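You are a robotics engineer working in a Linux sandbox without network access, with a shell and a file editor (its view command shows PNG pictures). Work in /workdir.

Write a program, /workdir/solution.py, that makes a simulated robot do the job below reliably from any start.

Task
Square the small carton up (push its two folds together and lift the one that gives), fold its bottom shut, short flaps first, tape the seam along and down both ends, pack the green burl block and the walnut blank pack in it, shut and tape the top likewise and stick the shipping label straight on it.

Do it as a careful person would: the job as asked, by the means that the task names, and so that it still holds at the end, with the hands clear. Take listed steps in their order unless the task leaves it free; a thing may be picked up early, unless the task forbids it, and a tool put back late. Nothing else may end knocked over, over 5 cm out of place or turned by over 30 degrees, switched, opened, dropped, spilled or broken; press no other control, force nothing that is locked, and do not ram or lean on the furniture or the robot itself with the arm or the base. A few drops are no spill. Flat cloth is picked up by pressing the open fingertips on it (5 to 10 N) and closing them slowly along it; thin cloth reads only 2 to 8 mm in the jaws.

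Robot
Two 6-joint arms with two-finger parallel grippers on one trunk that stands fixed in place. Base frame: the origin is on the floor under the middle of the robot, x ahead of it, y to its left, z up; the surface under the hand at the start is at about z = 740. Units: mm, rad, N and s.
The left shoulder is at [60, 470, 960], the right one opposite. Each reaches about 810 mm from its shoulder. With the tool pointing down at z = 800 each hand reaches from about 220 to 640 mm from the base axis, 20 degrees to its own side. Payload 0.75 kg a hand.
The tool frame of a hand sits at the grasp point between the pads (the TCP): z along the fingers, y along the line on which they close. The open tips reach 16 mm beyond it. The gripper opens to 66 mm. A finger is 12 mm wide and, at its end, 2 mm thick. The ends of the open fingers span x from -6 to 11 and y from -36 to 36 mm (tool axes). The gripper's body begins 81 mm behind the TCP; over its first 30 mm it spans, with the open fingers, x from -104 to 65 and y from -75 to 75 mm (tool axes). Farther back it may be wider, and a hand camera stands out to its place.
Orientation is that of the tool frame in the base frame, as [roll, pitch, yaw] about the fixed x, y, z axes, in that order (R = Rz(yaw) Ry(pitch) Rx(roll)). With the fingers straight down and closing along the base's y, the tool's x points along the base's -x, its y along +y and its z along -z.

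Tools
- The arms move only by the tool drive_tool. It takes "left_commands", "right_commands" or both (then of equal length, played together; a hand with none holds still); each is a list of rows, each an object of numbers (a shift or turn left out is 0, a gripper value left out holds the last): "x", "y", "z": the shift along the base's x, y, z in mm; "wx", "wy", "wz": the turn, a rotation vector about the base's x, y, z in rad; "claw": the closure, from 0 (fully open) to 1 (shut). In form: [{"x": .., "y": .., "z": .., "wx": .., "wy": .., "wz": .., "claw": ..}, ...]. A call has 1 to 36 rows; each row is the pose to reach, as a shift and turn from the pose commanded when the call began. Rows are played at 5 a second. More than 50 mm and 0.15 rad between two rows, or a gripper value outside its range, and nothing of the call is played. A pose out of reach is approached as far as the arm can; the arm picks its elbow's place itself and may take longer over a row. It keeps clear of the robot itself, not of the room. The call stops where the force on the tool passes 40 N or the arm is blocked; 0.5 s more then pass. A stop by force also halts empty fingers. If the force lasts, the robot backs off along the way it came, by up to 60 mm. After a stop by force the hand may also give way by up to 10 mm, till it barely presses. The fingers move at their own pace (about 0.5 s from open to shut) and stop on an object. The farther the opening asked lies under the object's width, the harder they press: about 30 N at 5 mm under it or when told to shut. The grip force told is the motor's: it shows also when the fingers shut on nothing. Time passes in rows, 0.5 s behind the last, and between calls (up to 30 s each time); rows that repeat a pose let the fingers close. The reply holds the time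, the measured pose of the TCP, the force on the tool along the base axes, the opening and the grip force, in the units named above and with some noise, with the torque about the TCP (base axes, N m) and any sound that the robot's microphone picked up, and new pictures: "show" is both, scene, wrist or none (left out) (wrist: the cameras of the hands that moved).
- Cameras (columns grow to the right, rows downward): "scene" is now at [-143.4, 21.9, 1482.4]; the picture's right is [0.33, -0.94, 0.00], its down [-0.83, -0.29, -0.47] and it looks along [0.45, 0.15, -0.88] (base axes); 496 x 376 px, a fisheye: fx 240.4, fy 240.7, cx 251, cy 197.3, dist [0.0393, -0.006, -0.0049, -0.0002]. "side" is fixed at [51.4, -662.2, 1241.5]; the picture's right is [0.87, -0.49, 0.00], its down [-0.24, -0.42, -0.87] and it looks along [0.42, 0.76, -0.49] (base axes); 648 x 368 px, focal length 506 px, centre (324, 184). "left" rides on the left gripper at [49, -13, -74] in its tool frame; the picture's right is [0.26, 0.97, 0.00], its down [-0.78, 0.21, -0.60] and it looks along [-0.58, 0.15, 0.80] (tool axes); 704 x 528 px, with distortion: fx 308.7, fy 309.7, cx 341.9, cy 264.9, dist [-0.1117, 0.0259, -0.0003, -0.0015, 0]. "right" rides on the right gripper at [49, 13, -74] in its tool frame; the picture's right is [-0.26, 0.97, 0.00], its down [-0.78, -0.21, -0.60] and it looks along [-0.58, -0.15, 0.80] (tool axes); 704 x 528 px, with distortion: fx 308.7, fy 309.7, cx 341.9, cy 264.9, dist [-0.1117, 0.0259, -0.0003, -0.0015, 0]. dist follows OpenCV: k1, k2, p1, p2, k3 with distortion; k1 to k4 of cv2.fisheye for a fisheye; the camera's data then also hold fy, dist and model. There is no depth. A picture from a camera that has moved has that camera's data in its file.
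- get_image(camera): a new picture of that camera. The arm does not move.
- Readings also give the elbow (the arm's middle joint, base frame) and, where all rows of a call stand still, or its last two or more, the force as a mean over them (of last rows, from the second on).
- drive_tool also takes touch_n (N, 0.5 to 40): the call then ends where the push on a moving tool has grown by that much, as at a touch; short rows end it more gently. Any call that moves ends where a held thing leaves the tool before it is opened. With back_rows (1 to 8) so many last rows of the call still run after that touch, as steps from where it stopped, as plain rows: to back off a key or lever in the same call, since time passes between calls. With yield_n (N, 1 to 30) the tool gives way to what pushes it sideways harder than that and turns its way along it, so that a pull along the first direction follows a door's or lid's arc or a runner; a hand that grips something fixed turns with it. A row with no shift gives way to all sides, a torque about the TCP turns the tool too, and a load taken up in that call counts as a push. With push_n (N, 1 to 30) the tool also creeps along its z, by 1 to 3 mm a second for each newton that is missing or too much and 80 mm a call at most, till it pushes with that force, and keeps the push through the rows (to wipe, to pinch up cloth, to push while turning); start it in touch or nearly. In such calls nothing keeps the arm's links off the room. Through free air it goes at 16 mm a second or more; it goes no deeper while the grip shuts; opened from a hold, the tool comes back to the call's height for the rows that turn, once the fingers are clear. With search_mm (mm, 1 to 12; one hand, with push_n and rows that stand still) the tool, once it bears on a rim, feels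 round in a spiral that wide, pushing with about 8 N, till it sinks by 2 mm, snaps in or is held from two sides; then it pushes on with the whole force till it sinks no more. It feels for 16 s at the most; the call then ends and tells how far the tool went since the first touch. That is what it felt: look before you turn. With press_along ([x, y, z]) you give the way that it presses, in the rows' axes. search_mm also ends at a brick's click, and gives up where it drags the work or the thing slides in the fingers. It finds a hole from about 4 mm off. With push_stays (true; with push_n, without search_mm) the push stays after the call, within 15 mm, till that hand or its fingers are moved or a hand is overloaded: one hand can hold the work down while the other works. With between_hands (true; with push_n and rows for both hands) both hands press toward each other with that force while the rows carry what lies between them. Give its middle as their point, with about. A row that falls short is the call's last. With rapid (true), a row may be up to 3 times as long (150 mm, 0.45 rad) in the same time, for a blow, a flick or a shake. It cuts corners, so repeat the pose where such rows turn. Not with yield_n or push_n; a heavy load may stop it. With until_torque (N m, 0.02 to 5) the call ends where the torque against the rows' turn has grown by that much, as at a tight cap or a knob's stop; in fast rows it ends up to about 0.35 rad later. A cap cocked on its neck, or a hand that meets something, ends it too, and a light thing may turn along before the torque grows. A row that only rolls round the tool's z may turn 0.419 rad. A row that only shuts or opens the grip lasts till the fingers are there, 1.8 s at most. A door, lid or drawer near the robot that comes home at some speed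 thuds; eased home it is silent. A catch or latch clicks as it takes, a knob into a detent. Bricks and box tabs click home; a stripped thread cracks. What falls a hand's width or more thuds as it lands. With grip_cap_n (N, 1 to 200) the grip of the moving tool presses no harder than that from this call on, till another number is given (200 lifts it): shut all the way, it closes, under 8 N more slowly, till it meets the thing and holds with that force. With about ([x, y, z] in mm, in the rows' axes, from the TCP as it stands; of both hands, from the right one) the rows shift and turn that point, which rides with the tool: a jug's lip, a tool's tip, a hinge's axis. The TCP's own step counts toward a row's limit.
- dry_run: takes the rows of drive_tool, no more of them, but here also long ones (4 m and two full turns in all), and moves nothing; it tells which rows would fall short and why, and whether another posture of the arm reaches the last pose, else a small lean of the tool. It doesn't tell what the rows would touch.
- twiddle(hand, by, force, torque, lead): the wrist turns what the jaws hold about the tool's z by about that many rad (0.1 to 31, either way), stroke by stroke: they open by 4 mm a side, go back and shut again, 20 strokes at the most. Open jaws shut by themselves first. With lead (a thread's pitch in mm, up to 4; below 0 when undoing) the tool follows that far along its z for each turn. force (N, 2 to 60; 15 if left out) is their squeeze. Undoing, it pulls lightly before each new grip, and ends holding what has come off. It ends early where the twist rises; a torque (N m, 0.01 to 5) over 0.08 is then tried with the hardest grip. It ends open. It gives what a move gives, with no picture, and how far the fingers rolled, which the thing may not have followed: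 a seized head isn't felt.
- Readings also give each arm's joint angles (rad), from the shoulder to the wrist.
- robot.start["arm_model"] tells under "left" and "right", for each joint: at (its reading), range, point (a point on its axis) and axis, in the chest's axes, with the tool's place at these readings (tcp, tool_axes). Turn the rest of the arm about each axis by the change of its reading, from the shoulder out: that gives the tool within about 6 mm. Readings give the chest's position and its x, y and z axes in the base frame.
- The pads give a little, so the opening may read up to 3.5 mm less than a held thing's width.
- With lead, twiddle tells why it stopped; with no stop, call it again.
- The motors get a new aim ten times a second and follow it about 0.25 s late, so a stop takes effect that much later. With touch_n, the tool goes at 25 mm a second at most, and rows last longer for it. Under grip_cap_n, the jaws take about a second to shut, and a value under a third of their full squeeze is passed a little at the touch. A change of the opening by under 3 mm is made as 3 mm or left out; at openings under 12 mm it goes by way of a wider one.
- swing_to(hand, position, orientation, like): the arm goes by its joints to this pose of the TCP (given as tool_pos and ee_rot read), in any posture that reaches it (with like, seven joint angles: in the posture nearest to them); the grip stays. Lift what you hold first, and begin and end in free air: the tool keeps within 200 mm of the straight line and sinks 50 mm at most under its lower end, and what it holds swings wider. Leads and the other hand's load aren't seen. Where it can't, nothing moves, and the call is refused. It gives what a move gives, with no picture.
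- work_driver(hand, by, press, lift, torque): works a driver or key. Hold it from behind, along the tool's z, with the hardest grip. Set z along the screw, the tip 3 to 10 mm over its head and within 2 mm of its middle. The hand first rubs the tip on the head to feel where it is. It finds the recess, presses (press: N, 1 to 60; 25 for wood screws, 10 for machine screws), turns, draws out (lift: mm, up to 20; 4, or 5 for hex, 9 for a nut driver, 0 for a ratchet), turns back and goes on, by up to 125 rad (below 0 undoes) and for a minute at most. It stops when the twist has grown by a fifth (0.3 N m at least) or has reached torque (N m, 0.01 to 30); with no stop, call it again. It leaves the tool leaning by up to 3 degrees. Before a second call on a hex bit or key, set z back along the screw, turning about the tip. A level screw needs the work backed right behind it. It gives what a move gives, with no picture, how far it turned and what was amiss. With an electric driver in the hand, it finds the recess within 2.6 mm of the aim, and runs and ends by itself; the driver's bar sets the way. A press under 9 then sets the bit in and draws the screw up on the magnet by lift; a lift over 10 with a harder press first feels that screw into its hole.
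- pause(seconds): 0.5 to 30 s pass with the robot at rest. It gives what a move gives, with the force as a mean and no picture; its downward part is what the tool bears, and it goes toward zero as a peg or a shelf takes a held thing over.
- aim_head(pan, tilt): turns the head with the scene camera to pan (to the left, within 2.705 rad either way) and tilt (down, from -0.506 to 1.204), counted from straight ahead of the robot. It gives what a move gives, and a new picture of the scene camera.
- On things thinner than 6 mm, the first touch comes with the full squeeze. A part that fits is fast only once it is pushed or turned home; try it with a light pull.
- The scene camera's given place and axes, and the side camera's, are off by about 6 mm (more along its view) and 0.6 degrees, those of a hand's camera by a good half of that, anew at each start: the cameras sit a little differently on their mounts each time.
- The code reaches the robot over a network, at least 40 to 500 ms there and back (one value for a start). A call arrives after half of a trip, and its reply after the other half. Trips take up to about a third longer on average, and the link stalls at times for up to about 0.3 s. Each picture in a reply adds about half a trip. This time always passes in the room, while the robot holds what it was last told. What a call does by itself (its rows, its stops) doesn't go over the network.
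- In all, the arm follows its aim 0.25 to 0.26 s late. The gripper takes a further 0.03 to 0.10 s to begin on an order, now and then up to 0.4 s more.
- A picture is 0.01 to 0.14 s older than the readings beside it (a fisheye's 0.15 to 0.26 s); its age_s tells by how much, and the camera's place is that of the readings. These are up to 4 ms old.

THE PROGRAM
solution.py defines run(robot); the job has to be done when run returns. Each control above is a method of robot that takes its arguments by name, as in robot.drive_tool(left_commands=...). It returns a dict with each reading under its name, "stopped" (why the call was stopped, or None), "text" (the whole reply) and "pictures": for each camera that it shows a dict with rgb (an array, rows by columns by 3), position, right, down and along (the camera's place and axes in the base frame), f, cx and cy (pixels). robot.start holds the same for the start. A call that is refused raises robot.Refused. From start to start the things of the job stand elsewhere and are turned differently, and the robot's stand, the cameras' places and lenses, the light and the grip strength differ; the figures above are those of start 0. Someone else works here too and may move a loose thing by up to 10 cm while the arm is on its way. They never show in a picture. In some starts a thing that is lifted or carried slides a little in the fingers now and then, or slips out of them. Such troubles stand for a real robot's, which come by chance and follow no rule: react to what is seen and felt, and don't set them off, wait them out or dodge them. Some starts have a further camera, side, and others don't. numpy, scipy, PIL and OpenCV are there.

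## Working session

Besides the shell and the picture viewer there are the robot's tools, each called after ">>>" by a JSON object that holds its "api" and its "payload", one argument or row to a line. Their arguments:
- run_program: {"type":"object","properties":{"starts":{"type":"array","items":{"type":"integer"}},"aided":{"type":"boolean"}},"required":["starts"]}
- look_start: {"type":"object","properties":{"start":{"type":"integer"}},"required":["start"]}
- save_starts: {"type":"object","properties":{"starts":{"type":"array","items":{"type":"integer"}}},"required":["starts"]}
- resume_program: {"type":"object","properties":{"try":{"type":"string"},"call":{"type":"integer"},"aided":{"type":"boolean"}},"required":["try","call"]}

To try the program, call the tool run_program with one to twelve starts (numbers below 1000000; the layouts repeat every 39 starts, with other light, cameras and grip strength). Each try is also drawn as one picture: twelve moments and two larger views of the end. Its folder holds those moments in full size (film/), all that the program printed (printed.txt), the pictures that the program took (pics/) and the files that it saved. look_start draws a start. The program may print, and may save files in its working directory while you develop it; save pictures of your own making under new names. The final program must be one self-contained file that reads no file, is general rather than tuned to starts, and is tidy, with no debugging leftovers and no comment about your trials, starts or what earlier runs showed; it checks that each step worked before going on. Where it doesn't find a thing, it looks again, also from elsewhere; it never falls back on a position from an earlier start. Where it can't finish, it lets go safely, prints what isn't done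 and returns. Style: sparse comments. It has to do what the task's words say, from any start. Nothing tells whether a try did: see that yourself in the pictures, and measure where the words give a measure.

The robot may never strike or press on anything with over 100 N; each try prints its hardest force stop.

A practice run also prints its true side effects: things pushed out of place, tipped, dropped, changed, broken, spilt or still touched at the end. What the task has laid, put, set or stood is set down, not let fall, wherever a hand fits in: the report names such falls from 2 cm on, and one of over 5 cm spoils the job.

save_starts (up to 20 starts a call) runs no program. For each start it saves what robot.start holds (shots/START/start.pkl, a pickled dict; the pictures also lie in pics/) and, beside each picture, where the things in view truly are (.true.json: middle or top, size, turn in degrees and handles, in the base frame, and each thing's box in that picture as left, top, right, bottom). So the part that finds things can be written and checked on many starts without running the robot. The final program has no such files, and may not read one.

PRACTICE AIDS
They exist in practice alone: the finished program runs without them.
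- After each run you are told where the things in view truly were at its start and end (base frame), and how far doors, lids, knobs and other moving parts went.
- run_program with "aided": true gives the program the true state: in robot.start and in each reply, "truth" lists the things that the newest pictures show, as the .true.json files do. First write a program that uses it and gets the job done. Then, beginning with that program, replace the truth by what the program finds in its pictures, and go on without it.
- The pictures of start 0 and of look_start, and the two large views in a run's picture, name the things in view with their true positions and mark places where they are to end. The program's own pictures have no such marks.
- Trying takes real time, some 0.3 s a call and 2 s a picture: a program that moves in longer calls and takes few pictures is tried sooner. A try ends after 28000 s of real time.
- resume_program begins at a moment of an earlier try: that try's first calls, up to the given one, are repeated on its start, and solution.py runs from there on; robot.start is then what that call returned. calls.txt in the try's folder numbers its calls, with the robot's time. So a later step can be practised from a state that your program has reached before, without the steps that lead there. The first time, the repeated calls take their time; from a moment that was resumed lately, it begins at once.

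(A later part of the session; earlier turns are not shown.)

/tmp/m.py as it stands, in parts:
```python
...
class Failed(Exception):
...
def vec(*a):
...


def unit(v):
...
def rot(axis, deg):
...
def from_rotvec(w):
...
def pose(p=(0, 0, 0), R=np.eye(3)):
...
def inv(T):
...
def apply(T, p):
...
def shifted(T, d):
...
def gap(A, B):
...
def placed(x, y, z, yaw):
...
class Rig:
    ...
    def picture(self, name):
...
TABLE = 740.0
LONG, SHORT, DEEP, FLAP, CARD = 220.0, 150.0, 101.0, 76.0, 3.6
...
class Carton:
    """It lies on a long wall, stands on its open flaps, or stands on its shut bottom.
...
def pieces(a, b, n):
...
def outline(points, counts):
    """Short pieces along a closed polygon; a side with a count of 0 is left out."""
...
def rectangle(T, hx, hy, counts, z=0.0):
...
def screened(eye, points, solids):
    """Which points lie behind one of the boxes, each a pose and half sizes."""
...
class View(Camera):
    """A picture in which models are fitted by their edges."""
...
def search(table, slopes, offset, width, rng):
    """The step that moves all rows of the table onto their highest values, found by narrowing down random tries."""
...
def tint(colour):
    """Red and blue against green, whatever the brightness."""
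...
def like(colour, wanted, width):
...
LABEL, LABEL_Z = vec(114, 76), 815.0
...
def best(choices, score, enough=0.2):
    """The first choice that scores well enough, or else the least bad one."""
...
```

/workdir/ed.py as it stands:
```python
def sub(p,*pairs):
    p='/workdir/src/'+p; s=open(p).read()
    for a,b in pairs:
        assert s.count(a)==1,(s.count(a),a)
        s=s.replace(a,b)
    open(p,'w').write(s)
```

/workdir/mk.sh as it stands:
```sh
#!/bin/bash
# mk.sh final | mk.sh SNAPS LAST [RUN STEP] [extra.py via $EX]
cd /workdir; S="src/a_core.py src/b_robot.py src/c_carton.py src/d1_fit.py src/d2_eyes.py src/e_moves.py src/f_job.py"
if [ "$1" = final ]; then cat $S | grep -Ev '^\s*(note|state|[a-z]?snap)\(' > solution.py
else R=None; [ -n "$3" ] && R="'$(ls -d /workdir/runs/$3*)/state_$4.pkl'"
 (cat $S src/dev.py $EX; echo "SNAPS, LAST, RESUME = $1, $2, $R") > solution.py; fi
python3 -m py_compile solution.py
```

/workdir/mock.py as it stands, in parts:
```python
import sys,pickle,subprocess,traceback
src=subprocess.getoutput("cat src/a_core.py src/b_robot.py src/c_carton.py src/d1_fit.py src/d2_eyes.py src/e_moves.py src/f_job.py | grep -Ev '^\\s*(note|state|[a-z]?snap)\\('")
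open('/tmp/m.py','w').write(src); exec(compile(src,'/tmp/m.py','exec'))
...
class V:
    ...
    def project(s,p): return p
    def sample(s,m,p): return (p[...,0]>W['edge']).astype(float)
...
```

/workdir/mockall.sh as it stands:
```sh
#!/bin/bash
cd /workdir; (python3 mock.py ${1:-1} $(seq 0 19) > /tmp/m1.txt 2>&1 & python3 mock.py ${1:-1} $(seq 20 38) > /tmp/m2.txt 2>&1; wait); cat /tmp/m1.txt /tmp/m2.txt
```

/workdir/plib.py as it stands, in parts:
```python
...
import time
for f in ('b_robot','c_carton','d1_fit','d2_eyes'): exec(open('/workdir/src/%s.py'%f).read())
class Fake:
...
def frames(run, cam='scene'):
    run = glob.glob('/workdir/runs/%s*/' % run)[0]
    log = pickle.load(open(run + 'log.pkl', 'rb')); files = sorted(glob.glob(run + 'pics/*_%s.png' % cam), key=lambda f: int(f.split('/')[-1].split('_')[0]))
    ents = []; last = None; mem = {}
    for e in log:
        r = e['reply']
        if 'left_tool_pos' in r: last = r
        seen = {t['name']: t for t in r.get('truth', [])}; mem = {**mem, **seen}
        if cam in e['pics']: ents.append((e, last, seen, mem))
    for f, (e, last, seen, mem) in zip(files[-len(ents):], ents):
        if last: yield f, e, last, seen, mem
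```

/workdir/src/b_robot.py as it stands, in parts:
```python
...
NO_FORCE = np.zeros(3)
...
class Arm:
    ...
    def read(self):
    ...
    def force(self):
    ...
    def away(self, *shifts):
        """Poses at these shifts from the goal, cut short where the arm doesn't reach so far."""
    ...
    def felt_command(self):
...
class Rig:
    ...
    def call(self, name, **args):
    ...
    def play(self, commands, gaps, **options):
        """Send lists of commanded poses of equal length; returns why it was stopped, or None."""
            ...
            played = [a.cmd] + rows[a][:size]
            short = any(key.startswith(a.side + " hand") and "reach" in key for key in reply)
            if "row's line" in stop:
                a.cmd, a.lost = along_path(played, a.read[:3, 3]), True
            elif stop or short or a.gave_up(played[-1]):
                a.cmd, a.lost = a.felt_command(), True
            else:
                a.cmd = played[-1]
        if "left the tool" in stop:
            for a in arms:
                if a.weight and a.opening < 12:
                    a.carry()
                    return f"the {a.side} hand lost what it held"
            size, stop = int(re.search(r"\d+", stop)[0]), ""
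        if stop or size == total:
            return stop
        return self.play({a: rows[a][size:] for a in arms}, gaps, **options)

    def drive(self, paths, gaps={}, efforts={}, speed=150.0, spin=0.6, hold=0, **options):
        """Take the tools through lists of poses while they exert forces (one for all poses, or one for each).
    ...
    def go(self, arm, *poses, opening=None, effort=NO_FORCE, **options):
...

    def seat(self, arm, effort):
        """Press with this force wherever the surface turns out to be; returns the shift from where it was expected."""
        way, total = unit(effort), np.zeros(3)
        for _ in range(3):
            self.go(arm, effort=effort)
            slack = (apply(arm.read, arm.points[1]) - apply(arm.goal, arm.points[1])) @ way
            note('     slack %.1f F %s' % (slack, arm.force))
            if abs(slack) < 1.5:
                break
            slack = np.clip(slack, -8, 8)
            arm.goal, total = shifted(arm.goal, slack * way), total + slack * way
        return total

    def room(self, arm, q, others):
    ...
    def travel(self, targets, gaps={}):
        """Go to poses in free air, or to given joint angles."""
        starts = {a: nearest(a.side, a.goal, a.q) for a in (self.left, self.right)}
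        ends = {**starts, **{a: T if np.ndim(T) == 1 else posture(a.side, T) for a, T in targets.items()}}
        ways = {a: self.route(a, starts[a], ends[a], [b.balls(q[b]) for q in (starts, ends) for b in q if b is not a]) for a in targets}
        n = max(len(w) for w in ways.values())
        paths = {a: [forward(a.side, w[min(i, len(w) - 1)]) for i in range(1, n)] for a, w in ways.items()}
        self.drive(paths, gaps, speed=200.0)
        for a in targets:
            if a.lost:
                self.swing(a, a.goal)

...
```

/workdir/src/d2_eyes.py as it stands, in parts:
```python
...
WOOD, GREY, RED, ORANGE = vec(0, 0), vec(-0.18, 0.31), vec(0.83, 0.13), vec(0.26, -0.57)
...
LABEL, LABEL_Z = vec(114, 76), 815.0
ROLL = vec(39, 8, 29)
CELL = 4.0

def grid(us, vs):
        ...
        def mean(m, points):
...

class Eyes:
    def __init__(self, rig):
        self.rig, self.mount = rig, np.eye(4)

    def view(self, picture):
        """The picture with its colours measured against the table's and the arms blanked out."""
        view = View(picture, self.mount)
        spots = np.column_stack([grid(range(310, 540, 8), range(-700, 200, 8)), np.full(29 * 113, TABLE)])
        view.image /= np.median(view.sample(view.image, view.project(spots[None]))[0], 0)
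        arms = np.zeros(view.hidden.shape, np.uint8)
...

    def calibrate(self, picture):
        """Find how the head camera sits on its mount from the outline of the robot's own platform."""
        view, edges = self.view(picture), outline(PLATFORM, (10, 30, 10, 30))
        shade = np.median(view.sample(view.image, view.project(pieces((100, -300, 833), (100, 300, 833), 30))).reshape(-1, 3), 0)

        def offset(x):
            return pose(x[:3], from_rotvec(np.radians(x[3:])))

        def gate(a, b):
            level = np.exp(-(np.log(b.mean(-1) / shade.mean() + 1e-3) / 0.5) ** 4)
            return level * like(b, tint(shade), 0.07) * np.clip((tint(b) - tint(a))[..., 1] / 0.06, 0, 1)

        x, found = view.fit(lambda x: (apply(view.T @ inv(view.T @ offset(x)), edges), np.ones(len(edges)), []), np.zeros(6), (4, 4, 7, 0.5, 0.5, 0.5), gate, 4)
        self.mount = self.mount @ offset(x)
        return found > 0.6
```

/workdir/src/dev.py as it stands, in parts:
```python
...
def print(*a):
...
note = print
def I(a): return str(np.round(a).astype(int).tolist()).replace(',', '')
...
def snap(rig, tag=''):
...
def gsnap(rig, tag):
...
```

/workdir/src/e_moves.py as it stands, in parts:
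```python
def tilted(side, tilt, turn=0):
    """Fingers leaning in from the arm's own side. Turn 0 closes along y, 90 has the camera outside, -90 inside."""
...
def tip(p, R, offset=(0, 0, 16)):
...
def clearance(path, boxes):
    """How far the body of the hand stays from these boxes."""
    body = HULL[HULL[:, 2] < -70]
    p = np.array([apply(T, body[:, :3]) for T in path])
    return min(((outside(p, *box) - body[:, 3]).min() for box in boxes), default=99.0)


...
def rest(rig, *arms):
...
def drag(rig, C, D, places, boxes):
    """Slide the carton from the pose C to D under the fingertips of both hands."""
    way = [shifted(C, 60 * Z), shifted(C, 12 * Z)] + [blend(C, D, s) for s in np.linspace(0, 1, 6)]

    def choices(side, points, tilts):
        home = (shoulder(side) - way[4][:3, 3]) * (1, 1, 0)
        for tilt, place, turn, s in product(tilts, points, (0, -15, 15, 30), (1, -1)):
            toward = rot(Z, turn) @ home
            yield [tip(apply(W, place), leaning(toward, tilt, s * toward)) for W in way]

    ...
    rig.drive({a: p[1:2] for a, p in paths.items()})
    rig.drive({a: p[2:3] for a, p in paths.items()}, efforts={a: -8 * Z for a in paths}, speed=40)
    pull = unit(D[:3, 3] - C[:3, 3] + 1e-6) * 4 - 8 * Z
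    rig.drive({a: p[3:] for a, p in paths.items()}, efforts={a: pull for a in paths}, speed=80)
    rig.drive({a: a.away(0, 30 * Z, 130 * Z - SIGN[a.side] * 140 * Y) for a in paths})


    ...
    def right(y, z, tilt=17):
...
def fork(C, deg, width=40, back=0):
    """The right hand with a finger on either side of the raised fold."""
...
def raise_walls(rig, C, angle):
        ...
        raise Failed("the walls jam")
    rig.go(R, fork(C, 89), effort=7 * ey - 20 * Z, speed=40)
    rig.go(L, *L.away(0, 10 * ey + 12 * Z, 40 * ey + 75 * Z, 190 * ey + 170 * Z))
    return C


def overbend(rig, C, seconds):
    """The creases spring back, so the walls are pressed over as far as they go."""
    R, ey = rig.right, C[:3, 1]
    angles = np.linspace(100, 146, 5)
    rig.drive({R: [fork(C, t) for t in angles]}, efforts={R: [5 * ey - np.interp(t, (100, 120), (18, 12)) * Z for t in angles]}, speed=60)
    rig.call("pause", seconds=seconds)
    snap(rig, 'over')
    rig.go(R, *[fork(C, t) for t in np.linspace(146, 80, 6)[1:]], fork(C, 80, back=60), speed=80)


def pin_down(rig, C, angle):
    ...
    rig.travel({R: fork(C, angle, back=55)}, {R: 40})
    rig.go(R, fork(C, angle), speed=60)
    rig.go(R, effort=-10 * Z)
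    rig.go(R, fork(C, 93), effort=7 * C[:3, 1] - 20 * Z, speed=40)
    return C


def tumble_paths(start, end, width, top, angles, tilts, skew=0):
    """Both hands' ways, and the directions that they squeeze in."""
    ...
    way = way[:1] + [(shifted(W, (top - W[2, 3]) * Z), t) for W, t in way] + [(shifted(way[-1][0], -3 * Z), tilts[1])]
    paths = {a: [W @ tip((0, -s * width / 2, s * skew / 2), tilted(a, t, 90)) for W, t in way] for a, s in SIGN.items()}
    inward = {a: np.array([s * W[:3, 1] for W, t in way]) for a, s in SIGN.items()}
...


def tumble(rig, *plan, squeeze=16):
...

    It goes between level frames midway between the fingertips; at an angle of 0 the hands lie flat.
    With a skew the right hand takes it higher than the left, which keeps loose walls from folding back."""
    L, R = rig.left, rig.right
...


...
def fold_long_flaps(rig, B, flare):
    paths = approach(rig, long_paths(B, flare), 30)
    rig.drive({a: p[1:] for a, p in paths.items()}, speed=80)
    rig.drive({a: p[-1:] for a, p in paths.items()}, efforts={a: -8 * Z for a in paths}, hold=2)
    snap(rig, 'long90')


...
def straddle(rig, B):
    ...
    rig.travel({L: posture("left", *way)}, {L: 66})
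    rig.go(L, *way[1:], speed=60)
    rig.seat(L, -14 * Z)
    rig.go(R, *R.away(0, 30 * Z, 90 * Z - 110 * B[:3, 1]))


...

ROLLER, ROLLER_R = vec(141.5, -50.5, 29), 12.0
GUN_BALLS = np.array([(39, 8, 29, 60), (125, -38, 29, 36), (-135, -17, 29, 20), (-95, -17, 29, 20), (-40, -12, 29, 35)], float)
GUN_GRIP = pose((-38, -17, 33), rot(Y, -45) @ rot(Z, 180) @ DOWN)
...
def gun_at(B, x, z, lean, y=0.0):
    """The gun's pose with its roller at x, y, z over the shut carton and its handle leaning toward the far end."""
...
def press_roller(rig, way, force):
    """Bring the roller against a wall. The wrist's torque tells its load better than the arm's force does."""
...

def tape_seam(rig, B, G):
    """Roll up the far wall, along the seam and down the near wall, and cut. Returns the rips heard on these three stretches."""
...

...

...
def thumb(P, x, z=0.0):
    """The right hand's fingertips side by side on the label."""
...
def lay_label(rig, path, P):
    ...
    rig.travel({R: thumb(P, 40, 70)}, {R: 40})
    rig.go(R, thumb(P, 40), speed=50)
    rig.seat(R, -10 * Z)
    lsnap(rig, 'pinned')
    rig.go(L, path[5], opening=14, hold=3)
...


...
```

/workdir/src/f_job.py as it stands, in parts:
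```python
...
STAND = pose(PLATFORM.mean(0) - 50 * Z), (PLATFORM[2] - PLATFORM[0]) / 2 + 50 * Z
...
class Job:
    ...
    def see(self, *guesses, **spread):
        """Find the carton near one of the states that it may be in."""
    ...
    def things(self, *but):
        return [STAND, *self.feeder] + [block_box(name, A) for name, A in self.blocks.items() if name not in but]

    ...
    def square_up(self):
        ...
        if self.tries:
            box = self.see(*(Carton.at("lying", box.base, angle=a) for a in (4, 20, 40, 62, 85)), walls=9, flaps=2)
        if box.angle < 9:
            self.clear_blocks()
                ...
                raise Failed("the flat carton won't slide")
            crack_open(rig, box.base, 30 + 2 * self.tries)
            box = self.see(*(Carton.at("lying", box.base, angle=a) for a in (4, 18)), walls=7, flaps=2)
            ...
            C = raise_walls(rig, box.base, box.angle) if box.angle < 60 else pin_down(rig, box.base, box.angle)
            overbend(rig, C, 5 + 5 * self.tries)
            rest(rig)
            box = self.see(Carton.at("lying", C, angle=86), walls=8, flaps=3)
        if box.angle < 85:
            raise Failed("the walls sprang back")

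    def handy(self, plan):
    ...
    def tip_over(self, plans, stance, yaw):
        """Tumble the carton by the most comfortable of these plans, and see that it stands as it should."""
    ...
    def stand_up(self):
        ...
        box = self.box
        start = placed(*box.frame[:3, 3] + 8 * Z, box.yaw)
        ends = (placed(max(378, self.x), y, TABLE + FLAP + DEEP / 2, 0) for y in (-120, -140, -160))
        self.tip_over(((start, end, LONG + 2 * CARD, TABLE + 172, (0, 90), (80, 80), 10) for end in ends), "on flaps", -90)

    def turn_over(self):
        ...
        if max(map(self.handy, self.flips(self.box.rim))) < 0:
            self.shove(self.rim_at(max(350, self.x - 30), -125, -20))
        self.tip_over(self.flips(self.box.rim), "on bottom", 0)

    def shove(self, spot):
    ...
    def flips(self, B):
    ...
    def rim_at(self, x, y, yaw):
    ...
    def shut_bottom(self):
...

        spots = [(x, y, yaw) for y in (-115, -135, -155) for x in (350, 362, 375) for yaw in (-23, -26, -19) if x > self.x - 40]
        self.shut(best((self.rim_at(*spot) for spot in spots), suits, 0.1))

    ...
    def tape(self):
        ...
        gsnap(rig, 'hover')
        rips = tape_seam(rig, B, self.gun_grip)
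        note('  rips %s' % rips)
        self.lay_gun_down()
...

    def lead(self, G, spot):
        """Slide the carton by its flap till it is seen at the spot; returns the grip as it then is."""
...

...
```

```bash
cd /workdir && cat > /tmp/e.py <<'E'
from ed import sub
sub('d2_eyes.py',('''class Eyes:
''','''def nudged(T, x, pivot):
    """T shifted along and turned (in degrees) about its own axes through this point."""
    return T @ pose(pivot + x[:3], from_rotvec(np.radians(x[3:6]))) @ pose(-pivot)


def hand_view(picture, spots):
    """A hand's picture at half size, with its colours measured against card or wood at these spots and the fingers blanked out."""
    half = {k: picture[k] / 2 - 0.25 * (k[0] == "c") for k in ("f", "fy", "cx", "cy")}
    view = View({**picture, **half, "rgb": cv2.resize(picture["rgb"], None, fx=0.5, fy=0.5, interpolation=cv2.INTER_AREA)})
    colours = view.sample(view.image, view.project(spots[None]))[0]
    view.image /= np.median(colours[colours.mean(1) >= 0.6 * np.percentile(colours.mean(1), 80)], 0) + 1e-3
    dark = (view.image.mean(2) < 0.55) & (tint(view.image) @ (-1, 1) > 0.08)
    view.hidden = ndimage.maximum_filter(ndimage.minimum_filter(dark, 7), 7).astype(np.float32)
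    return view


def sight_seam(view, B):
    """Correct the camera's place by the shut flaps of the carton whose rim is at B."""
    def model(x):
        T = nudged(B, x, -56 * X)
        edges = np.vstack([rectangle(T @ pose((s * x[6], s * FLAP / 2, CARD)), LONG / 2 - 3, FLAP / 2 - 0.5, (12, 6, 12, 6)) for s in (1, -1)])
        return edges, np.ones(len(edges)), []

    def gate(a, b):
        return like(b, WOOD, 0.12) * np.clip(b.mean(-1) * 3 - 1.6, 0, 1)

    x, found = view.fit(model, np.zeros(7), (6, 6, 5, 2.5, 2.5, 2.5, 4), gate, 4)
    view.T = B @ inv(nudged(B, x, -56 * X)) @ view.T
    return found > 0.45


def drum(T, centre, r, eye, n):
    """The outline of a 48 mm wide drum on the gun as it is seen from eye."""
    d = apply(inv(T), eye) - centre
    a = math.atan2(d[1], d[0]) + np.linspace(-1, 1, n + 1) * math.acos(r / np.linalg.norm(d[:2]))
    arc = centre + r * np.column_stack([np.cos(a), np.sin(a), 0 * a])
    return outline(apply(T, np.vstack([arc - 24 * Z, arc[::-1] + 24 * Z])), ([1] * n + [4]) * 2)


def sight_gun(view, T, box):
    """The pose of the held gun, which is expected at T."""
    eye, solid = view.T[:3, 3], [(box.frame, vec(LONG, SHORT, DEEP + 2 * CARD) / 2)]

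    def model(x):
        W = nudged(T, x, ROLLER)
        edges = np.vstack([drum(W, ROLL, 54, eye, 8), drum(W, ROLLER, ROLLER_R, eye, 3), *(pieces(*apply(W, [(78, -32, z), (130, -58, z)]), 3) for z in (5, 53))])
        return edges, np.ones(len(edges)), solid + [(W @ pose(ROLL), vec(38, 38, 22)), (W @ pose((104, -42, 29), rot(Z, -27)), vec(36, 1, 22))]

    def cover(x):
        W = nudged(T, x, ROLLER)
        on, off = (view.sample(orange, view.project(apply(W, [[(u, -50, z) for u in range(20, 150, 12) for z in zs]]))).mean() for zs in ((10, 29, 48), (-4, 62)))
        return on - off

    orange = like(view.image, ORANGE, 0.2).astype(np.float32)
    start = max((vec(u, 0, z, 0, turn, 0) for u in range(-30, 31, 10) for z in range(-60, 61, 6) for turn in range(-20, 21, 5)), key=cover)
    x, found = view.fit(model, start * (0.5, 1, 1, 1, 1, 1), (12, 4, 5, 1.5, 4, 1.5), lambda a, b: np.abs(like(a, ORANGE, 0.25) - like(b, ORANGE, 0.25)) * 0.5, 4)
    return nudged(T, x, ROLLER) if found > 0.4 else None


class Eyes:
'''),
('''ROLL = vec(39, 8, 29)
''','''ROLL, ROLLER, ROLLER_R = vec(39, 8, 29), vec(141.5, -50.5, 29), 12.0
'''))
sub('e_moves.py',('''ROLLER, ROLLER_R = vec(141.5, -50.5, 29), 12.0
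''',''))
E
python3 /tmp/e.py; sed -i "s/'d1_fit','d2_eyes'):/'d1_fit','d2_eyes','e_moves'):/" plib.py
cat > q22.py <<'E'
from plib import *
import plib
ims=[]
_fit=View.fit
def fit(v,model,*a,**k):
    x,f=_fit(v,model,*a,**k); print('   fit',x.round(1),'%.2f'%f); e,w,s=model(x); e=e[~screened(v.T[:3,3],e.mean(1),s)]; v.drawn=getattr(v,'drawn',[])+[v.project(e)]; return x,f
View.fit=fit
def show(v,sc=2):
    rgb=v.rgb.copy(); rgb[v.hidden>0,2]+=60; im=Image.fromarray(rgb).resize((352*sc,264*sc),Image.BICUBIC); d=ImageDraw.Draw(im)
    for a,b in (np.vstack(v.drawn)+.5)*sc: d.line([*(a*.8+b*.2),*(a*.2+b*.8)],fill=(0,255,255))
    return im
if __name__=='__main__':
  for (f,e,last,seen,mem) in list(frames('073_start1/'[:-1]+'/'*0,'left'))[-2:]:
    p={**e['pics']['left'],'rgb':np.array(Image.open(f).convert('RGB'))}
    box=Carton('on flaps',(346,-162,-31,87,0,91,90,90,89)); B=box.rim
    v=hand_view(p,apply(B,np.column_stack([grid(range(-90,100,15),range(-60,61,15)),np.zeros(117)])))
    t=time.time(); print(sight_seam(v,B))
    Rr=pose(last['right_tool_pos'],Rotation.from_euler('xyz',last['right_ee_rot']).as_matrix())
    W=inv(B)@sight_gun(v,Rr@inv(GUN_GRIP),box); print(apply(W,ROLLER)-CARD*Z,math.degrees(math.asin(W[1,0])),time.time()-t)
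    ims.append(show(v))
  Image.fromarray(np.hstack(ims)).save('v/a.png')
E
sed -i "s#run = glob.glob('/workdir/runs/%s\*/' % run)\[0\]#run = sorted(glob.glob('/workdir/runs/%s*/' % run), key=len)[0]#" plib.py; python3 q22.py
```

```text
   fit [ 1.8  8.5 -8.2 -0.3  3.6  0.3 -2.3] 0.82
True
   fit [-3.5 -3.7  9.  -0.4 -2.3  0.7] 0.67
[109.  -10.3  38.6] -2.7701229818470146 0.4260876178741455
   fit [ 1.8  8.4 -8.1 -0.3  3.7  0.3 -2.4] 0.81
True
   fit [-4.4 -2.7  8.1  0.6 -1.6 -0.1] 0.75
[147.6 -10.8  24.5] -1.5037157934012795 0.4048604965209961
```

View /workdir/v/a.png

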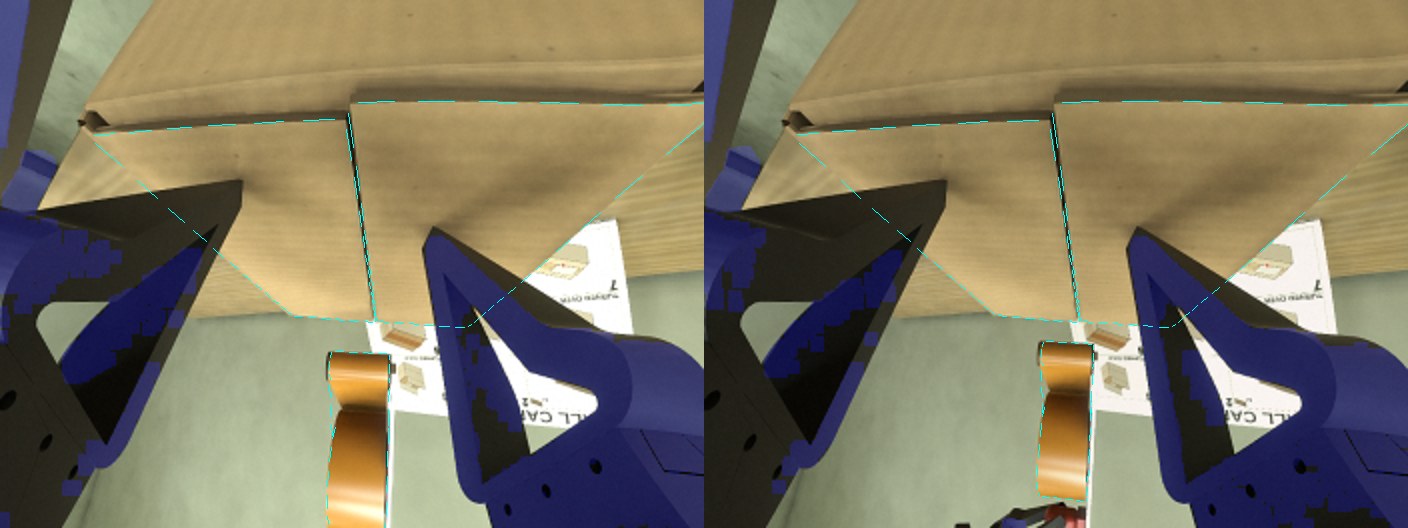

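```bash
cd /workdir && cat > /tmp/e.py <<'E'
from ed import sub
sub('d2_eyes.py',('''(view.image.mean(2) < 0.55) & (tint(view.image) @ (-1, 1) > 0.08)''','''(view.image.mean(2) < 0.42) & (like(view.image, GREY / 2, 0.2) > 0.3)'''),
('''    return nudged(T, x, ROLLER) if found > 0.4 else None''','''    return nudged(T, x * (1, 0, 1, 0, 1, 0), ROLLER) if found > 0.4 else None'''),
('''    def calibrate(self, picture):''','''    def held_gun(self, T, box):
        """While the left hand holds the flaps down, its camera looks along the seam at the gun."""
        view = hand_view(self.rig.picture("left"), apply(box.rim, np.pad(grid(range(-90, 91, 15), range(-60, 61, 15)), ((0, 0), (0, 1)))))
        return sight_gun(view, T, box) if sight_seam(view, box.rim) else None

    def calibrate(self, picture):'''))
sub('b_robot.py',('''        if "left the tool" in stop:
            for a in arms:
                if a.weight and a.opening < 12:''','''        if stop and "row's line" not in stop:
            for a in {self.left, self.right} - set(arms):
                told, a.cmd, a.lost = a.cmd, a.felt_command(), True
                if a.effort.any() and "left the tool" in stop:
                    self.play({a: [told]}, {})
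        if "left the tool" in stop:
            for a in arms:
                if a.weight and a.opening < 12:'''),
('''    def seat(self, arm, effort):
        """Press with this force wherever the surface turns out to be; returns the shift from where it was expected."""
        way, total = unit(effort), np.zeros(3)
        for _ in range(3):
            self.go(arm, effort=effort)
            slack = (apply(arm.read, arm.points[1]) - apply(arm.goal, arm.points[1])) @ way
            note('     slack %.1f F %s' % (slack, arm.force))
            if abs(slack) < 1.5:
                break
            slack = np.clip(slack, -8, 8)
            arm.goal, total = shifted(arm.goal, slack * way), total + slack * way
        return total
''','''    def seat(self, goals, effort, short=6.0, also=NO_FORCE):
        """Go to these poses and press there, wherever the surface turns out to be; returns the shifts from the poses."""
        way = unit(effort)
        depths = {a: -short for a in goals}
        for _ in range(6):
            self.drive({a: [shifted(T, depths[a] * way)] for a, T in goals.items()}, efforts={a: effort + also for a in goals}, speed=50)
            slacks = {a: (apply(a.read, a.points[1]) - apply(a.goal, a.points[1])) @ way for a in goals}
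            note('     slack', *('%.1f+%.1f F %s' % (depths[a], slacks[a], I(a.force)) for a in goals))
            if max(map(abs, slacks.values())) < 1.5:
                break
            depths = {a: depths[a] + np.clip(slacks[a], -8, 8) for a in goals}
        return [a.goal[:3, 3] - T[:3, 3] for a, T in goals.items()]
'''),
('''            if a.lost:
                self.swing''','''            if a.lost or gap(a.read, a.goal)[0] > 16:
                self.swing'''))
sub('e_moves.py',
('''    rig.drive({a: p[2:3] for a, p in paths.items()}, efforts={a: -8 * Z for a in paths}, speed=40)
    pull = unit(D[:3, 3] - C[:3, 3] + 1e-6) * 4 - 8 * Z
    rig.drive({a: p[3:] for a, p in paths.items()}, efforts={a: pull for a in paths}, speed=80)
''','''    shifts = rig.seat({a: p[2] for a, p in paths.items()}, -9 * Z)
    pull = unit(D[:3, 3] - C[:3, 3] + 1e-6) * 4 - 9 * Z
    rig.drive({a: [shifted(T, d) for T in paths[a][3:]] for a, d in zip(paths, shifts)}, efforts={a: pull for a in paths}, speed=80)
'''),
('''    rig.go(R, fork(C, 89), effort=7 * ey - 20 * Z, speed=40)
    rig.go(L''','''    C = shifted(C, *rig.seat({R: fork(C, 89)}, -19 * Z, also=7 * ey))
    rig.go(L'''),
('''    angles = np.linspace(100, 146, 5)
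    rig.drive({R: [fork(C, t) for t in angles]}, efforts={R: [5 * ey - np.interp(t, (100, 120), (18, 12)) * Z for t in angles]}, speed=60)
    rig.call("pause", seconds=seconds)
    snap(rig, 'over')
    rig.go(R, *[fork(C, t) for t in np.linspace(146, 80, 6)[1:]], fork(C, 80, back=60), speed=80)
''','''    rig.drive({R: [fork(C, t) for t in (100, 112, 125)]}, efforts={R: [5 * ey - f * Z for f in (18, 14, 10)]}, speed=60)
    for angle in np.arange(127.5, 153, 2.5):
        rig.go(R, fork(C, angle), effort=R.effort)
        if R.force[2] > 18:
            break
    rig.call("pause", seconds=seconds)
    snap(rig, 'over %d' % angle)
    rig.go(R, *[fork(C, t) for t in np.linspace(angle, 80, 6)[1:]], fork(C, 80, back=60), speed=80)
'''),
('''    rig.go(R, fork(C, angle), speed=60)
    rig.go(R, effort=-10 * Z)
    rig.go(R, fork(C, 93), effort=7 * C[:3, 1] - 20 * Z, speed=40)
    return C
''','''    rig.go(R, fork(C, angle, back=12), speed=60)
    C = shifted(C, *rig.seat({R: fork(C, angle)}, -10 * Z))
    rig.go(R, fork(C, 93), effort=7 * C[:3, 1] - 19 * Z, speed=40)
    return C
'''),
('''def tumble_paths(start, end, width, top, angles, tilts, skew=0):''','''def tumble_paths(start, end, width, top, angles, tilts, aside=0):'''),
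('''tip((0, -s * width / 2, s * skew / 2),''','''tip((aside, -s * width / 2, 0),'''),
('''    It goes between level frames midway between the fingertips; at an angle of 0 the hands lie flat.
    With a skew the right hand takes it higher than the left, which keeps loose walls from folding back."""''','''    It goes between two level frames, near which the fingertips hold it; at an angle of 0 the hands lie flat."""'''),
('''    rig.drive({a: p[1:] for a, p in paths.items()}, speed=80)
    rig.drive({a: p[-1:] for a, p in paths.items()}, efforts={a: -8 * Z for a in paths}, hold=2)
''','''    rig.drive({a: p[1:-1] for a, p in paths.items()}, speed=80)
    rig.seat({a: p[-1] for a, p in paths.items()}, -12 * Z)
'''),
('''    rig.go(L, *way[1:], speed=60)
    rig.seat(L, -14 * Z)
''','''    rig.go(L, *way[1:-1], speed=60)
    rig.seat({L: way[-1]}, -16 * Z)
'''),
('''    rig.go(R, thumb(P, 40), speed=50)
    rig.seat(R, -10 * Z)
''','''    rig.seat({R: thumb(P, 40)}, -10 * Z)
'''))
s=open('src/e_moves.py').read()
a,b=s.index('def tape_seam'),s.index('PINCH = ')
s=s[:a]+'''def tape_seam(rig, B, G, sight):
    """Roll up the far wall, along the seam and down the near wall, and cut. Returns the rips heard on these three stretches.

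    G is the tool's pose on the gun; sight tells where the gun is seen, if it is."""
    L, R = rig.left, rig.right
    ex, ey = B[:3, 0], B[:3, 1]
    rips = []

    def at(x, z, lean):
        return gun_at(B, x, z, lean) @ G

    def correct():
        nonlocal G
        T = sight(R.goal @ inv(G))
        G = G if T is None else inv(T) @ R.goal

    def seat(x, z, lean, effort):
        nonlocal G
        rig.seat({R: at(x, z, lean)}, effort, short=1)
        G = inv(gun_at(B, x, z, lean)) @ R.goal

    def count():
        rips.append(sum("rip" in s for s in rig.sounds))
        rig.sounds.clear()

    rig.go(R, at(146, 18, 12), at(150, -20, 12), at(148, -58, 12), at(138, -58, 12), speed=100)
    wall = 138 + press_roller(rig, -ex, 5.2) @ ex
    gsnap(rig, 'pressed')
    rig.sounds.clear()
    rig.go(R, at(wall, -22, 12), effort=R.effort, speed=30)
    correct()
    rig.drive({R: [at(wall, -4, 12), at(wall - 2, 10, 12), at(wall - 9, 18, 12)]}, efforts={R: [-5.2 * ex, -4 * ex - Z, -2 * ex - 3 * Z]}, speed=30)
    gsnap(rig, 'edge')
    count()
    correct()
    rig.go(R, at(min(wall - 9, 106), 16, 12), effort=R.effort)
    seat(97, 12, 10, -7 * Z)
    gsnap(rig, 'on top')
    rig.go(R, at(10, 12, 10), effort=-7 * Z - 2 * ex, speed=50)
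    correct()
    seat(5, 12, 10, -7 * Z)
    gsnap(rig, 'half')
    side = tip(apply(B, (0, 58, CARD)), tilted("left", 42, -90))
    rig.go(L, *L.away(0, 25 * Z + 10 * Y - 15 * ex))
    rig.go(L, shifted(side, 40 * Z + 25 * Y - 50 * ex), shifted(side, 15 * Z), opening=40, speed=100)
    rig.seat({L: side}, -18 * Z)
    rig.go(R, at(-90, 12, 5), effort=-7 * Z - 2 * ex, speed=50)
    seat(-95, 12, 5, -7 * Z)
    count()
    gsnap(rig, 'near end')
    rig.drive({R: [at(-108, 12, -25), at(-122, 10, -50), at(-136, 4, -60)]}, efforts={R: [-7 * Z - 2 * ex, -4 * Z - 2 * ex, -2 * Z]}, speed=30)
    rig.go(R, at(-132, -12, -60), speed=30)
    seat(-126, -12, -60, 10 * ex)
    gsnap(rig, 'seated')
    rig.sounds.clear()
    rig.go(R, at(-126, -60, -60), effort=10 * ex, speed=25)
    count()
    gsnap(rig, 'near wall')
    rig.go(R, at(-127, -60, -42), at(-135, -60, -26), effort=8 * ex, speed=30, spin=0.4)
    rig.go(R, at(-168, -47, -20), speed=40)
    rig.go(R, at(-180, 45, -20), gun_at(B, -150, 70, 0, -120) @ G)
    rig.go(L, *L.away(0, 40 * Z, 110 * ey + 110 * Z))
    return rips


'''+s[b:]
open('src/e_moves.py','w').write(s)
sub('f_job.py',('''        rips = tape_seam(rig, B, self.gun_grip)
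''','''        T = self.sight(rig.right.read @ inv(GUN_GRIP))
        if T is None or gap(T, rig.right.read @ inv(GUN_GRIP)) > (30, 0) or gap(T, rig.right.read @ inv(GUN_GRIP))[1] > 0.25:
            raise Failed("the tape gun has shifted in the hand")
        rips = tape_seam(rig, B, inv(T) @ rig.right.goal, self.sight)
'''),
('''    def lead(self, G, spot):''','''    def sight(self, T):
        T = self.eyes.held_gun(T, self.box)
        note('   sight', None if T is None else I(apply(inv(self.box.rim) @ T, ROLLER) - CARD * Z))
        if T is not None:
            self.gun_grip = inv(T) @ self.rig.right.read
        return T

    def lead(self, G, spot):'''),
('''        start = placed(*box.frame[:3, 3] + 8 * Z, box.yaw)
        ends = (placed(max(378, self.x), y, TABLE + FLAP + DEEP / 2, 0) for y in (-120, -140, -160))
        self.tip_over(((start, end, LONG + 2 * CARD, TABLE + 172, (0, 90), (80, 80), 10) for end in ends), "on flaps", -90)
''','''        start = placed(*box.frame[:3, 3], box.yaw)
        ends = (placed(max(370, self.x), y, TABLE + FLAP + DEEP / 2, 0) for y in (-120, -140, -160))
        # With one fingertip above the other, the hands keep the loose walls square.
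        self.tip_over(((start, end, LONG + 2 * CARD, TABLE + 172, (a, a + 90), (90, 90), -0.3 * a) for end in ends for a in (-90, 90)), "on flaps", -90)
'''),
('''30 + 2 * self.tries''','''33 + self.tries'''),
('''            overbend(rig, C, 5 + 5 * self.tries)
            rest(rig)
            box = self.see(Carton.at("lying", C, angle=86), walls=8, flaps=3)
''','''            overbend(rig, C, 4 + 3 * self.tries)
            rest(rig)
            box = self.see(*(Carton.at("lying", C @ pose(y * Y), angle=88) for y in (-10, 15, 40)), walls=8, flaps=3)
'''),
('''            box = self.see(*(Carton.at("lying", box.base, angle=a) for a in (4, 20, 40, 62, 85)), walls=9, flaps=2)
''','''            box = self.see(*(Carton.at("lying", box.base @ pose(y * Y), angle=a) for a in (4, 20, 40, 62, 85) for y in (0, 40)), walls=9, flaps=2)
'''))
sub('f_job.py',('''        T = self.sight(rig.right.read @ inv(GUN_GRIP))
        if T is None or gap(T, rig.right.read @ inv(GUN_GRIP)) > (30, 0) or gap(T, rig.right.read @ inv(GUN_GRIP))[1] > 0.25:
''','''        T = self.sight(rig.right.read @ inv(GUN_GRIP))
        if T is None or np.any(np.greater(gap(self.gun_grip, GUN_GRIP), (40, 0.28))):
'''))
E
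python3 /tmp/e.py; echo 'Eyes.held_gun=lambda e,T,box:T' >> mock_extra.py; ./mockall.sh | awk 'NF>2' | grep -E "FAIL|Error|stand_up" | cut -c1-250
```

```text
1 P green left stand_up/tumble -23; walnu left stand_up/tumble -0; tongue left turn_over/tumble -11; green left turn_over/tumble 3; platform right tape/tape_seam 2;
2  green left stand_up/tumble -12; margin right shut_top/shut/fold_short_flaps/approach/travel 1;
3 P tongue left stand_up/tumble 2; tongue left turn_over/tumble -8; margin right shut_top/shut/fold_short_flaps/approach/travel 3;
4 P green left stand_up/tumble -2;
6 P green left stand_up/tumble -14; arms tape/tape_seam -3;
12  green left stand_up/tumble -12;
13  green left stand_up/tumble -12; margin left shut_bottom/shut/fold_short_flaps/approach/travel 2;
16  green left stand_up/tumble -9;
19 P walnu left stand_up/tumble 3; green left stand_up/tumble -9; margin right shut_top/shut/fold_short_flaps/approach/travel 2; platform right tape/tape_seam 1;
21  green left stand_up/tumble -2; margin left pack/take_block/travel -0; margin left pack/take_block -2;
22 P tongue left make_room/clear_blocks/take_block -9; feeder left make_room/clear_blocks/take_block -0; platform left drag -0; green left stand_up/tumble -11; feeder left turn_over/tumble 2; tongue left turn_over/tumble -19; margin right shut_top/sh
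24  green left stand_up/tumble -2;
27  green left stand_up/tumble -12; margin left pack/take_block/travel 1; margin left pack/take_block -0;
28  walnu left stand_up/tumble 3;
29  green left stand_up/tumble -12; margin left pack/take_block/travel -3; margin left pack/take_block -4; margin right shut_top/shut/fold_short_flaps/approach/travel 0; platform right tape/tape_seam 1;
31  green left stand_up/tumble -12; margin right shut_top/shut/fold_short_flaps/approach/travel 2;
32  green left stand_up/tumble -5;
34 P green left stand_up/tumble -4; margin right shut_top/shut/fold_short_flaps/approach/travel 0;
35 P feeder left drag/travel 0; feeder left drag -24; tongue left drag -2; platform left drag -1; walnu left stand_up/tumble 0; green left stand_up/tumble -21; tongue left turn_over/tumble 1; margin right shut_top/shut/fold_short_flaps/approach/trave
```

```bash
cd /workdir && cat > /tmp/e.py <<'E'
from ed import sub
sub('e_moves.py',('''    p = np.array([apply(T, body[:, :3]) for T in path])
''','''    p = np.array([apply(T, body[:, :3]) for T in path])
    p = np.linspace(p[:-1], p[1:], 5)
'''))
sub('f_job.py',('''for y in (-120, -140, -160))
        # With''','''for y in (-140, -160, -180, -200))
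        # With'''),('''(a, a + 90), (90, 90), -0.3 * a) for end in ends for a in (-90, 90))''','''(-90, 0), (tilt, 80), 28) for end in ends for tilt in (85, 95))'''))
E
python3 /tmp/e.py; ./mockall.sh > /tmp/all.txt; cat > mf.sh <<'E'
#!/bin/bash
# mf.sh pattern: mock findings that match
python3 - "$1" <<'P'
import re,sys
for l in open('/tmp/all.txt'):
    n,_,r=l.partition(' '); h=[x.strip() for x in r.split(';') if re.search(sys.argv[1],x)]
    if h: print(n,'; '.join(h)[:260])
P
E
chmod +x mf.sh; ./mf.sh 'FAIL|Error|tumble'
```

```text
0 FAIL the left hand can't reach [398. -11. 866.] in stand_up/tip_over/tumble
1 P FAIL the left hand can't reach [398. -11. 866.] in stand_up/tip_over/tumble
2 FAIL the left hand can't reach [398. -11. 866.] in stand_up/tip_over/tumble
3 P FAIL the left hand can't reach [398. -11. 866.] in stand_up/tip_over/tumble
4 P FAIL the left hand can't reach [398. -11. 866.] in stand_up/tip_over/tumble
5 FAIL the left hand can't reach [436. -11. 866.] in stand_up/tip_over/tumble
6 P FAIL the left hand can't reach [398. -11. 866.] in stand_up/tip_over/tumble
7 P FAIL the left hand can't reach [398. -11. 866.] in stand_up/tip_over/tumble
8 P FAIL the left hand can't reach [398. -11. 866.] in stand_up/tip_over/tumble green left raise_walls 3
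9 P FAIL the left hand can't reach [436. -11. 866.] in stand_up/tip_over/tumble
10 P FAIL the left hand can't reach [398. -11. 866.] in stand_up/tip_over/tumble
11 FAIL the left hand can't reach [398. -11. 866.] in stand_up/tip_over/tumble
12 FAIL the left hand can't reach [398. -11. 866.] in stand_up/tip_over/tumble
13 FAIL the left hand can't reach [398. -11. 866.] in stand_up/tip_over/tumble
14 FAIL the left hand can't reach [398. -11. 866.] in stand_up/tip_over/tumble
15 P FAIL the left hand can't reach [398. -11. 866.] in stand_up/tip_over/tumble
16 FAIL the left hand can't reach [398. -11. 866.] in stand_up/tip_over/tumble
17 P FAIL the left hand can't reach [398. -11. 866.] in stand_up/tip_over/tumble
18 FAIL the left hand can't reach [398. -11. 866.] in stand_up/tip_over/tumble
19 P FAIL the left hand can't reach [398. -11. 866.] in stand_up/tip_over/tumble
20 FAIL the left hand can't reach [398. -11. 866.] in stand_up/tip_over/tumble
21 FAIL the left hand can't reach [398. -11. 866.] in stand_up/tip_over/tumble
22 P FAIL the left hand can't reach [398. -11. 866.] in stand_up/tip_over/tumble tongue left make_room/clear_blocks/take_block -9
23 FAIL the left hand can't reach [398. -11. 866.] in stand_up/tip_over/tumble
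24 FAIL the left hand can't reach [398. -11. 866.] in stand_up/tip_over/tumble
25 P FAIL the left hand can't reach [398. -11. 866.] in stand_up/tip_over/tumble
26 P FAIL the left hand can't reach [398. -11. 866.] in stand_up/tip_over/tumble
27 FAIL the left hand can't reach [398. -11. 866.] in stand_up/tip_over/tumble
28 FAIL the left hand can't reach [398. -11. 866.] in stand_up/tip_over/tumble
29 FAIL the left hand can't reach [398. -11. 866.] in stand_up/tip_over/tumble
30 P FAIL the left hand can't reach [398. -11. 866.] in stand_up/tip_over/tumble platform left drag -8
31 FAIL the left hand can't reach [398. -11. 866.] in stand_up/tip_over/tumble
32 FAIL the left hand can't reach [398. -11. 866.] in stand_up/tip_over/tumble
33 P FAIL the left hand can't reach [398. -11. 866.] in stand_up/tip_over/tumble green left raise_walls 1
34 P FAIL the left hand can't reach [398. -11. 866.] in stand_up/tip_over/tumble
35 P FAIL the left hand can't reach [398. -11. 866.] in stand_up/tip_over/tumble feeder left drag/travel 0
36 P FAIL the left hand can't reach [398. -11. 866.] in stand_up/tip_over/tumble
37 P FAIL the left hand can't reach [398. -11. 866.] in stand_up/tip_over/tumble
38 P FAIL the left hand can't reach [398. -11. 866.] in stand_up/tip_over/tumble
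```

```bash
cd /workdir && cat > /tmp/e.py <<'E'
from ed import sub
sub('f_job.py',('''(-90, 0), (tilt, 80), 28) for end in ends for tilt in (85, 95))''','''(90, 180), (tilt, 103), -28) for end in ends for tilt in (95, 85))'''))
E
python3 /tmp/e.py; ./mockall.sh > /tmp/all.txt; ./mf.sh 'FAIL|Error|tumble' | head -20
```

```text
1 P green left stand_up/tumble -1; tongue left turn_over/tumble -11; green left turn_over/tumble 3
3 P tongue left stand_up/tumble 3; tongue left turn_over/tumble -8
4 P green left stand_up/tumble -0
22 feeder left turn_over/tumble 2; tongue left turn_over/tumble -19
34 P green left stand_up/tumble -1
35 green left stand_up/tumble -0; tongue left turn_over/tumble 1
38 P feeder left turn_over/tumble 1
```

```bash
cd /workdir && cat > /tmp/e.py <<'E'
from ed import sub
sub('f_job.py',('''        return [STAND, *self.feeder] + [''','''        return [STAND, self.feeder[0], (self.label, vec(*LABEL / 2 + 10, 8))] + ['''),
('''            self.shove(self.rim_at(max(350, self.x - 30), -125, -20))
''','''            spots = (self.rim_at(max(350, self.x - 30), y, -20) for y in (-125, -150, -175))
            self.shove(best(spots, lambda B: self.handy(next(self.flips(B))), 0.14))
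'''),
('''for y in (-115, -135, -155) for x in (350''','''for y in (-115, -135, -155, -170) for x in (350'''))
E
python3 /tmp/e.py; ./mockall.sh > /tmp/all.txt; ./mf.sh 'FAIL|Error|tumble' | head -20; ./mk.sh 1 11
cat > o.sh <<'E'
#!/bin/bash
# o.sh N [pattern to drop]: out.txt of the last N tries
cd /workdir; for d in $(ls -dtr runs/* | tail -${1:-1}); do echo "#### $d"; grep -Ev "${2:-slack|load}" $d/out.txt | sed 's/(the readings are.*//' | cut -c1-210; done
E
chmod +x o.sh
```

```text
1 P green left stand_up/tumble -1
3 P tongue left stand_up/tumble 3
4 P green left stand_up/tumble -0
22 feeder left turn_over/tumble 2; tongue left turn_over/tumble -19
27 FAIL the left hand can't reach [ 241. -129. 1028.] in shut_bottom/shut/fold_short_flaps/approach
34 P green left stand_up/tumble -1
35 green left stand_up/tumble -0; tongue left turn_over/tumble 1
```

>>> {"api": "run_program", "payload": {
  "starts": [3],
  "aided": true
}}

```text
start 3: the program ran to its end; ended at 338 s after 168 calls; force stops 0; side effects: none; picture: runs/074_start3/film.png
truly, at the start (base frame, mm): small carton middle [395.0, -135.0, 742.0], turned -90.0 degrees; green burl block middle [372.0, 79.0, 757.0], turned 9.0 degrees; small carton inside top [350.0, -135.0, 818.0], turned -90.0 degrees; walnut blank pack middle [317.0, 241.0, 751.0], turned 10.0 degrees; shipping label middle [505.0, 140.0, 815.0], turned -90.0 degrees; small carton left bottom flap middle [310.0, -100.0, 748.0], turned to 0.0 degrees (shut 90.0, open 0.0); small carton front bottom flap middle [306.0, -135.0, 742.0], turned to 0.0 degrees (shut 90.0, open 0.0); small carton left wall middle [395.0, -100.0, 748.0], turned to 2.0 degrees (shut 90.0, open 0.0); small carton back bottom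 flap middle [306.0, -285.0, 751.0], turned to 0.0 degrees (shut 90.0, open 0.0); small carton left top flap middle [480.0, -100.0, 748.0], turned to 0.0 degrees (shut 90.0, open 0.0); small carton back wall middle [395.0, -285.0, 751.0], turned to 178.0 degrees (shut 90.0, open 0.0); small carton front top flap middle [484.0, -135.0, 742.0], turned to 0.0 degrees (shut 90.0, open 0.0); maple pen blank middle [347.0, 315.0, 785.0], turned -90.0 degrees; small carton right bottom flap middle [310.0, -320.0, 744.0], turned to -0.0 degrees (shut 90.0, open 0.0); label feeder middle [531.0, 140.0, 777.0], turned -90.0 degrees; small carton back top flap middle [484.0, -285.0, 751.0], turned to 0.0 degrees (shut 90.0, open 0.0)
truly, at the end (base frame, mm): small carton middle [355.0, -118.0, 742.0], turned -91.0 degrees; green burl block middle [315.0, 236.0, 779.0], turned -169.0 degrees; small carton inside top [310.0, -118.0, 818.0], turned -91.0 degrees; walnut blank pack middle [317.0, 241.0, 751.0], turned 10.0 degrees; shipping label middle [505.0, 140.0, 815.0], turned -90.0 degrees; maple pen blank middle [347.0, 405.0, 785.0], turned -90.0 degrees; maple pen blank middle [347.0, 360.0, 785.0], turned -90.0 degrees; maple pen blank middle [347.0, 315.0, 785.0], turned -90.0 degrees; black dial gauge middle [347.0, 550.0, 787.0], turned -90.0 degrees; inlet valve middle [342.0, 492.0, 774.0], turned -90.0 degrees; blue sealing ring middle [281.0, 331.0, 767.0], turned -90.0 degrees; fittings board middle [315.0, 440.0, 755.0], turned -90.0 degrees; small carton right bottom flap middle [266.0, -302.0, 744.0], turned to -0.1 degrees (shut 90.0, open 0.0); small carton back bottom flap middle [263.0, -266.0, 751.0], turned to 0.5 degrees (shut 90.0, open 0.0); small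 carton back wall middle [352.0, -268.0, 751.0], turned to 178.0 degrees (shut 90.0, open 0.0); red tape gun middle [459.0, -567.0, 769.0], turned -117.0 degrees
truly, parts that move: small carton left bottom flap turns from 90 (shut) to 0 (open) degrees: 0 at the start, 0 to 0.1 on the way, 0.1 at the end; small carton front bottom flap turns from 90 (shut) to 0 (open) degrees: 0 at the start, 0 to 0 on the way, 0 at the end; small carton left wall turns from 90 (shut) to 0 (open) degrees: 2 at the start, 2 to 2.1 on the way, 2 at the end; small carton back bottom flap turns from 90 (shut) to 0 (open) degrees: 0 at the start, 0 to 0.5 on the way, 0.5 at the end; small carton left top flap turns from 90 (shut) to 0 (open) degrees: 0 at the start, 0 to 0.1 on the way, 0.1 at the end; small carton back wall turns from 90 (shut) to 0 (open) degrees: 178 at the start, 178 to 178 on the way, 178 at the end; small carton front top flap turns from 90 (shut) to 0 (open) degrees: 0 at the start, 0 to 0.3 on the way, 0.3 at the end; small carton right bottom flap turns from 90 (shut) to 0 (open) degrees: -0 at the start, -0.1 to 0.1 on the way, -0.1 at the end
```

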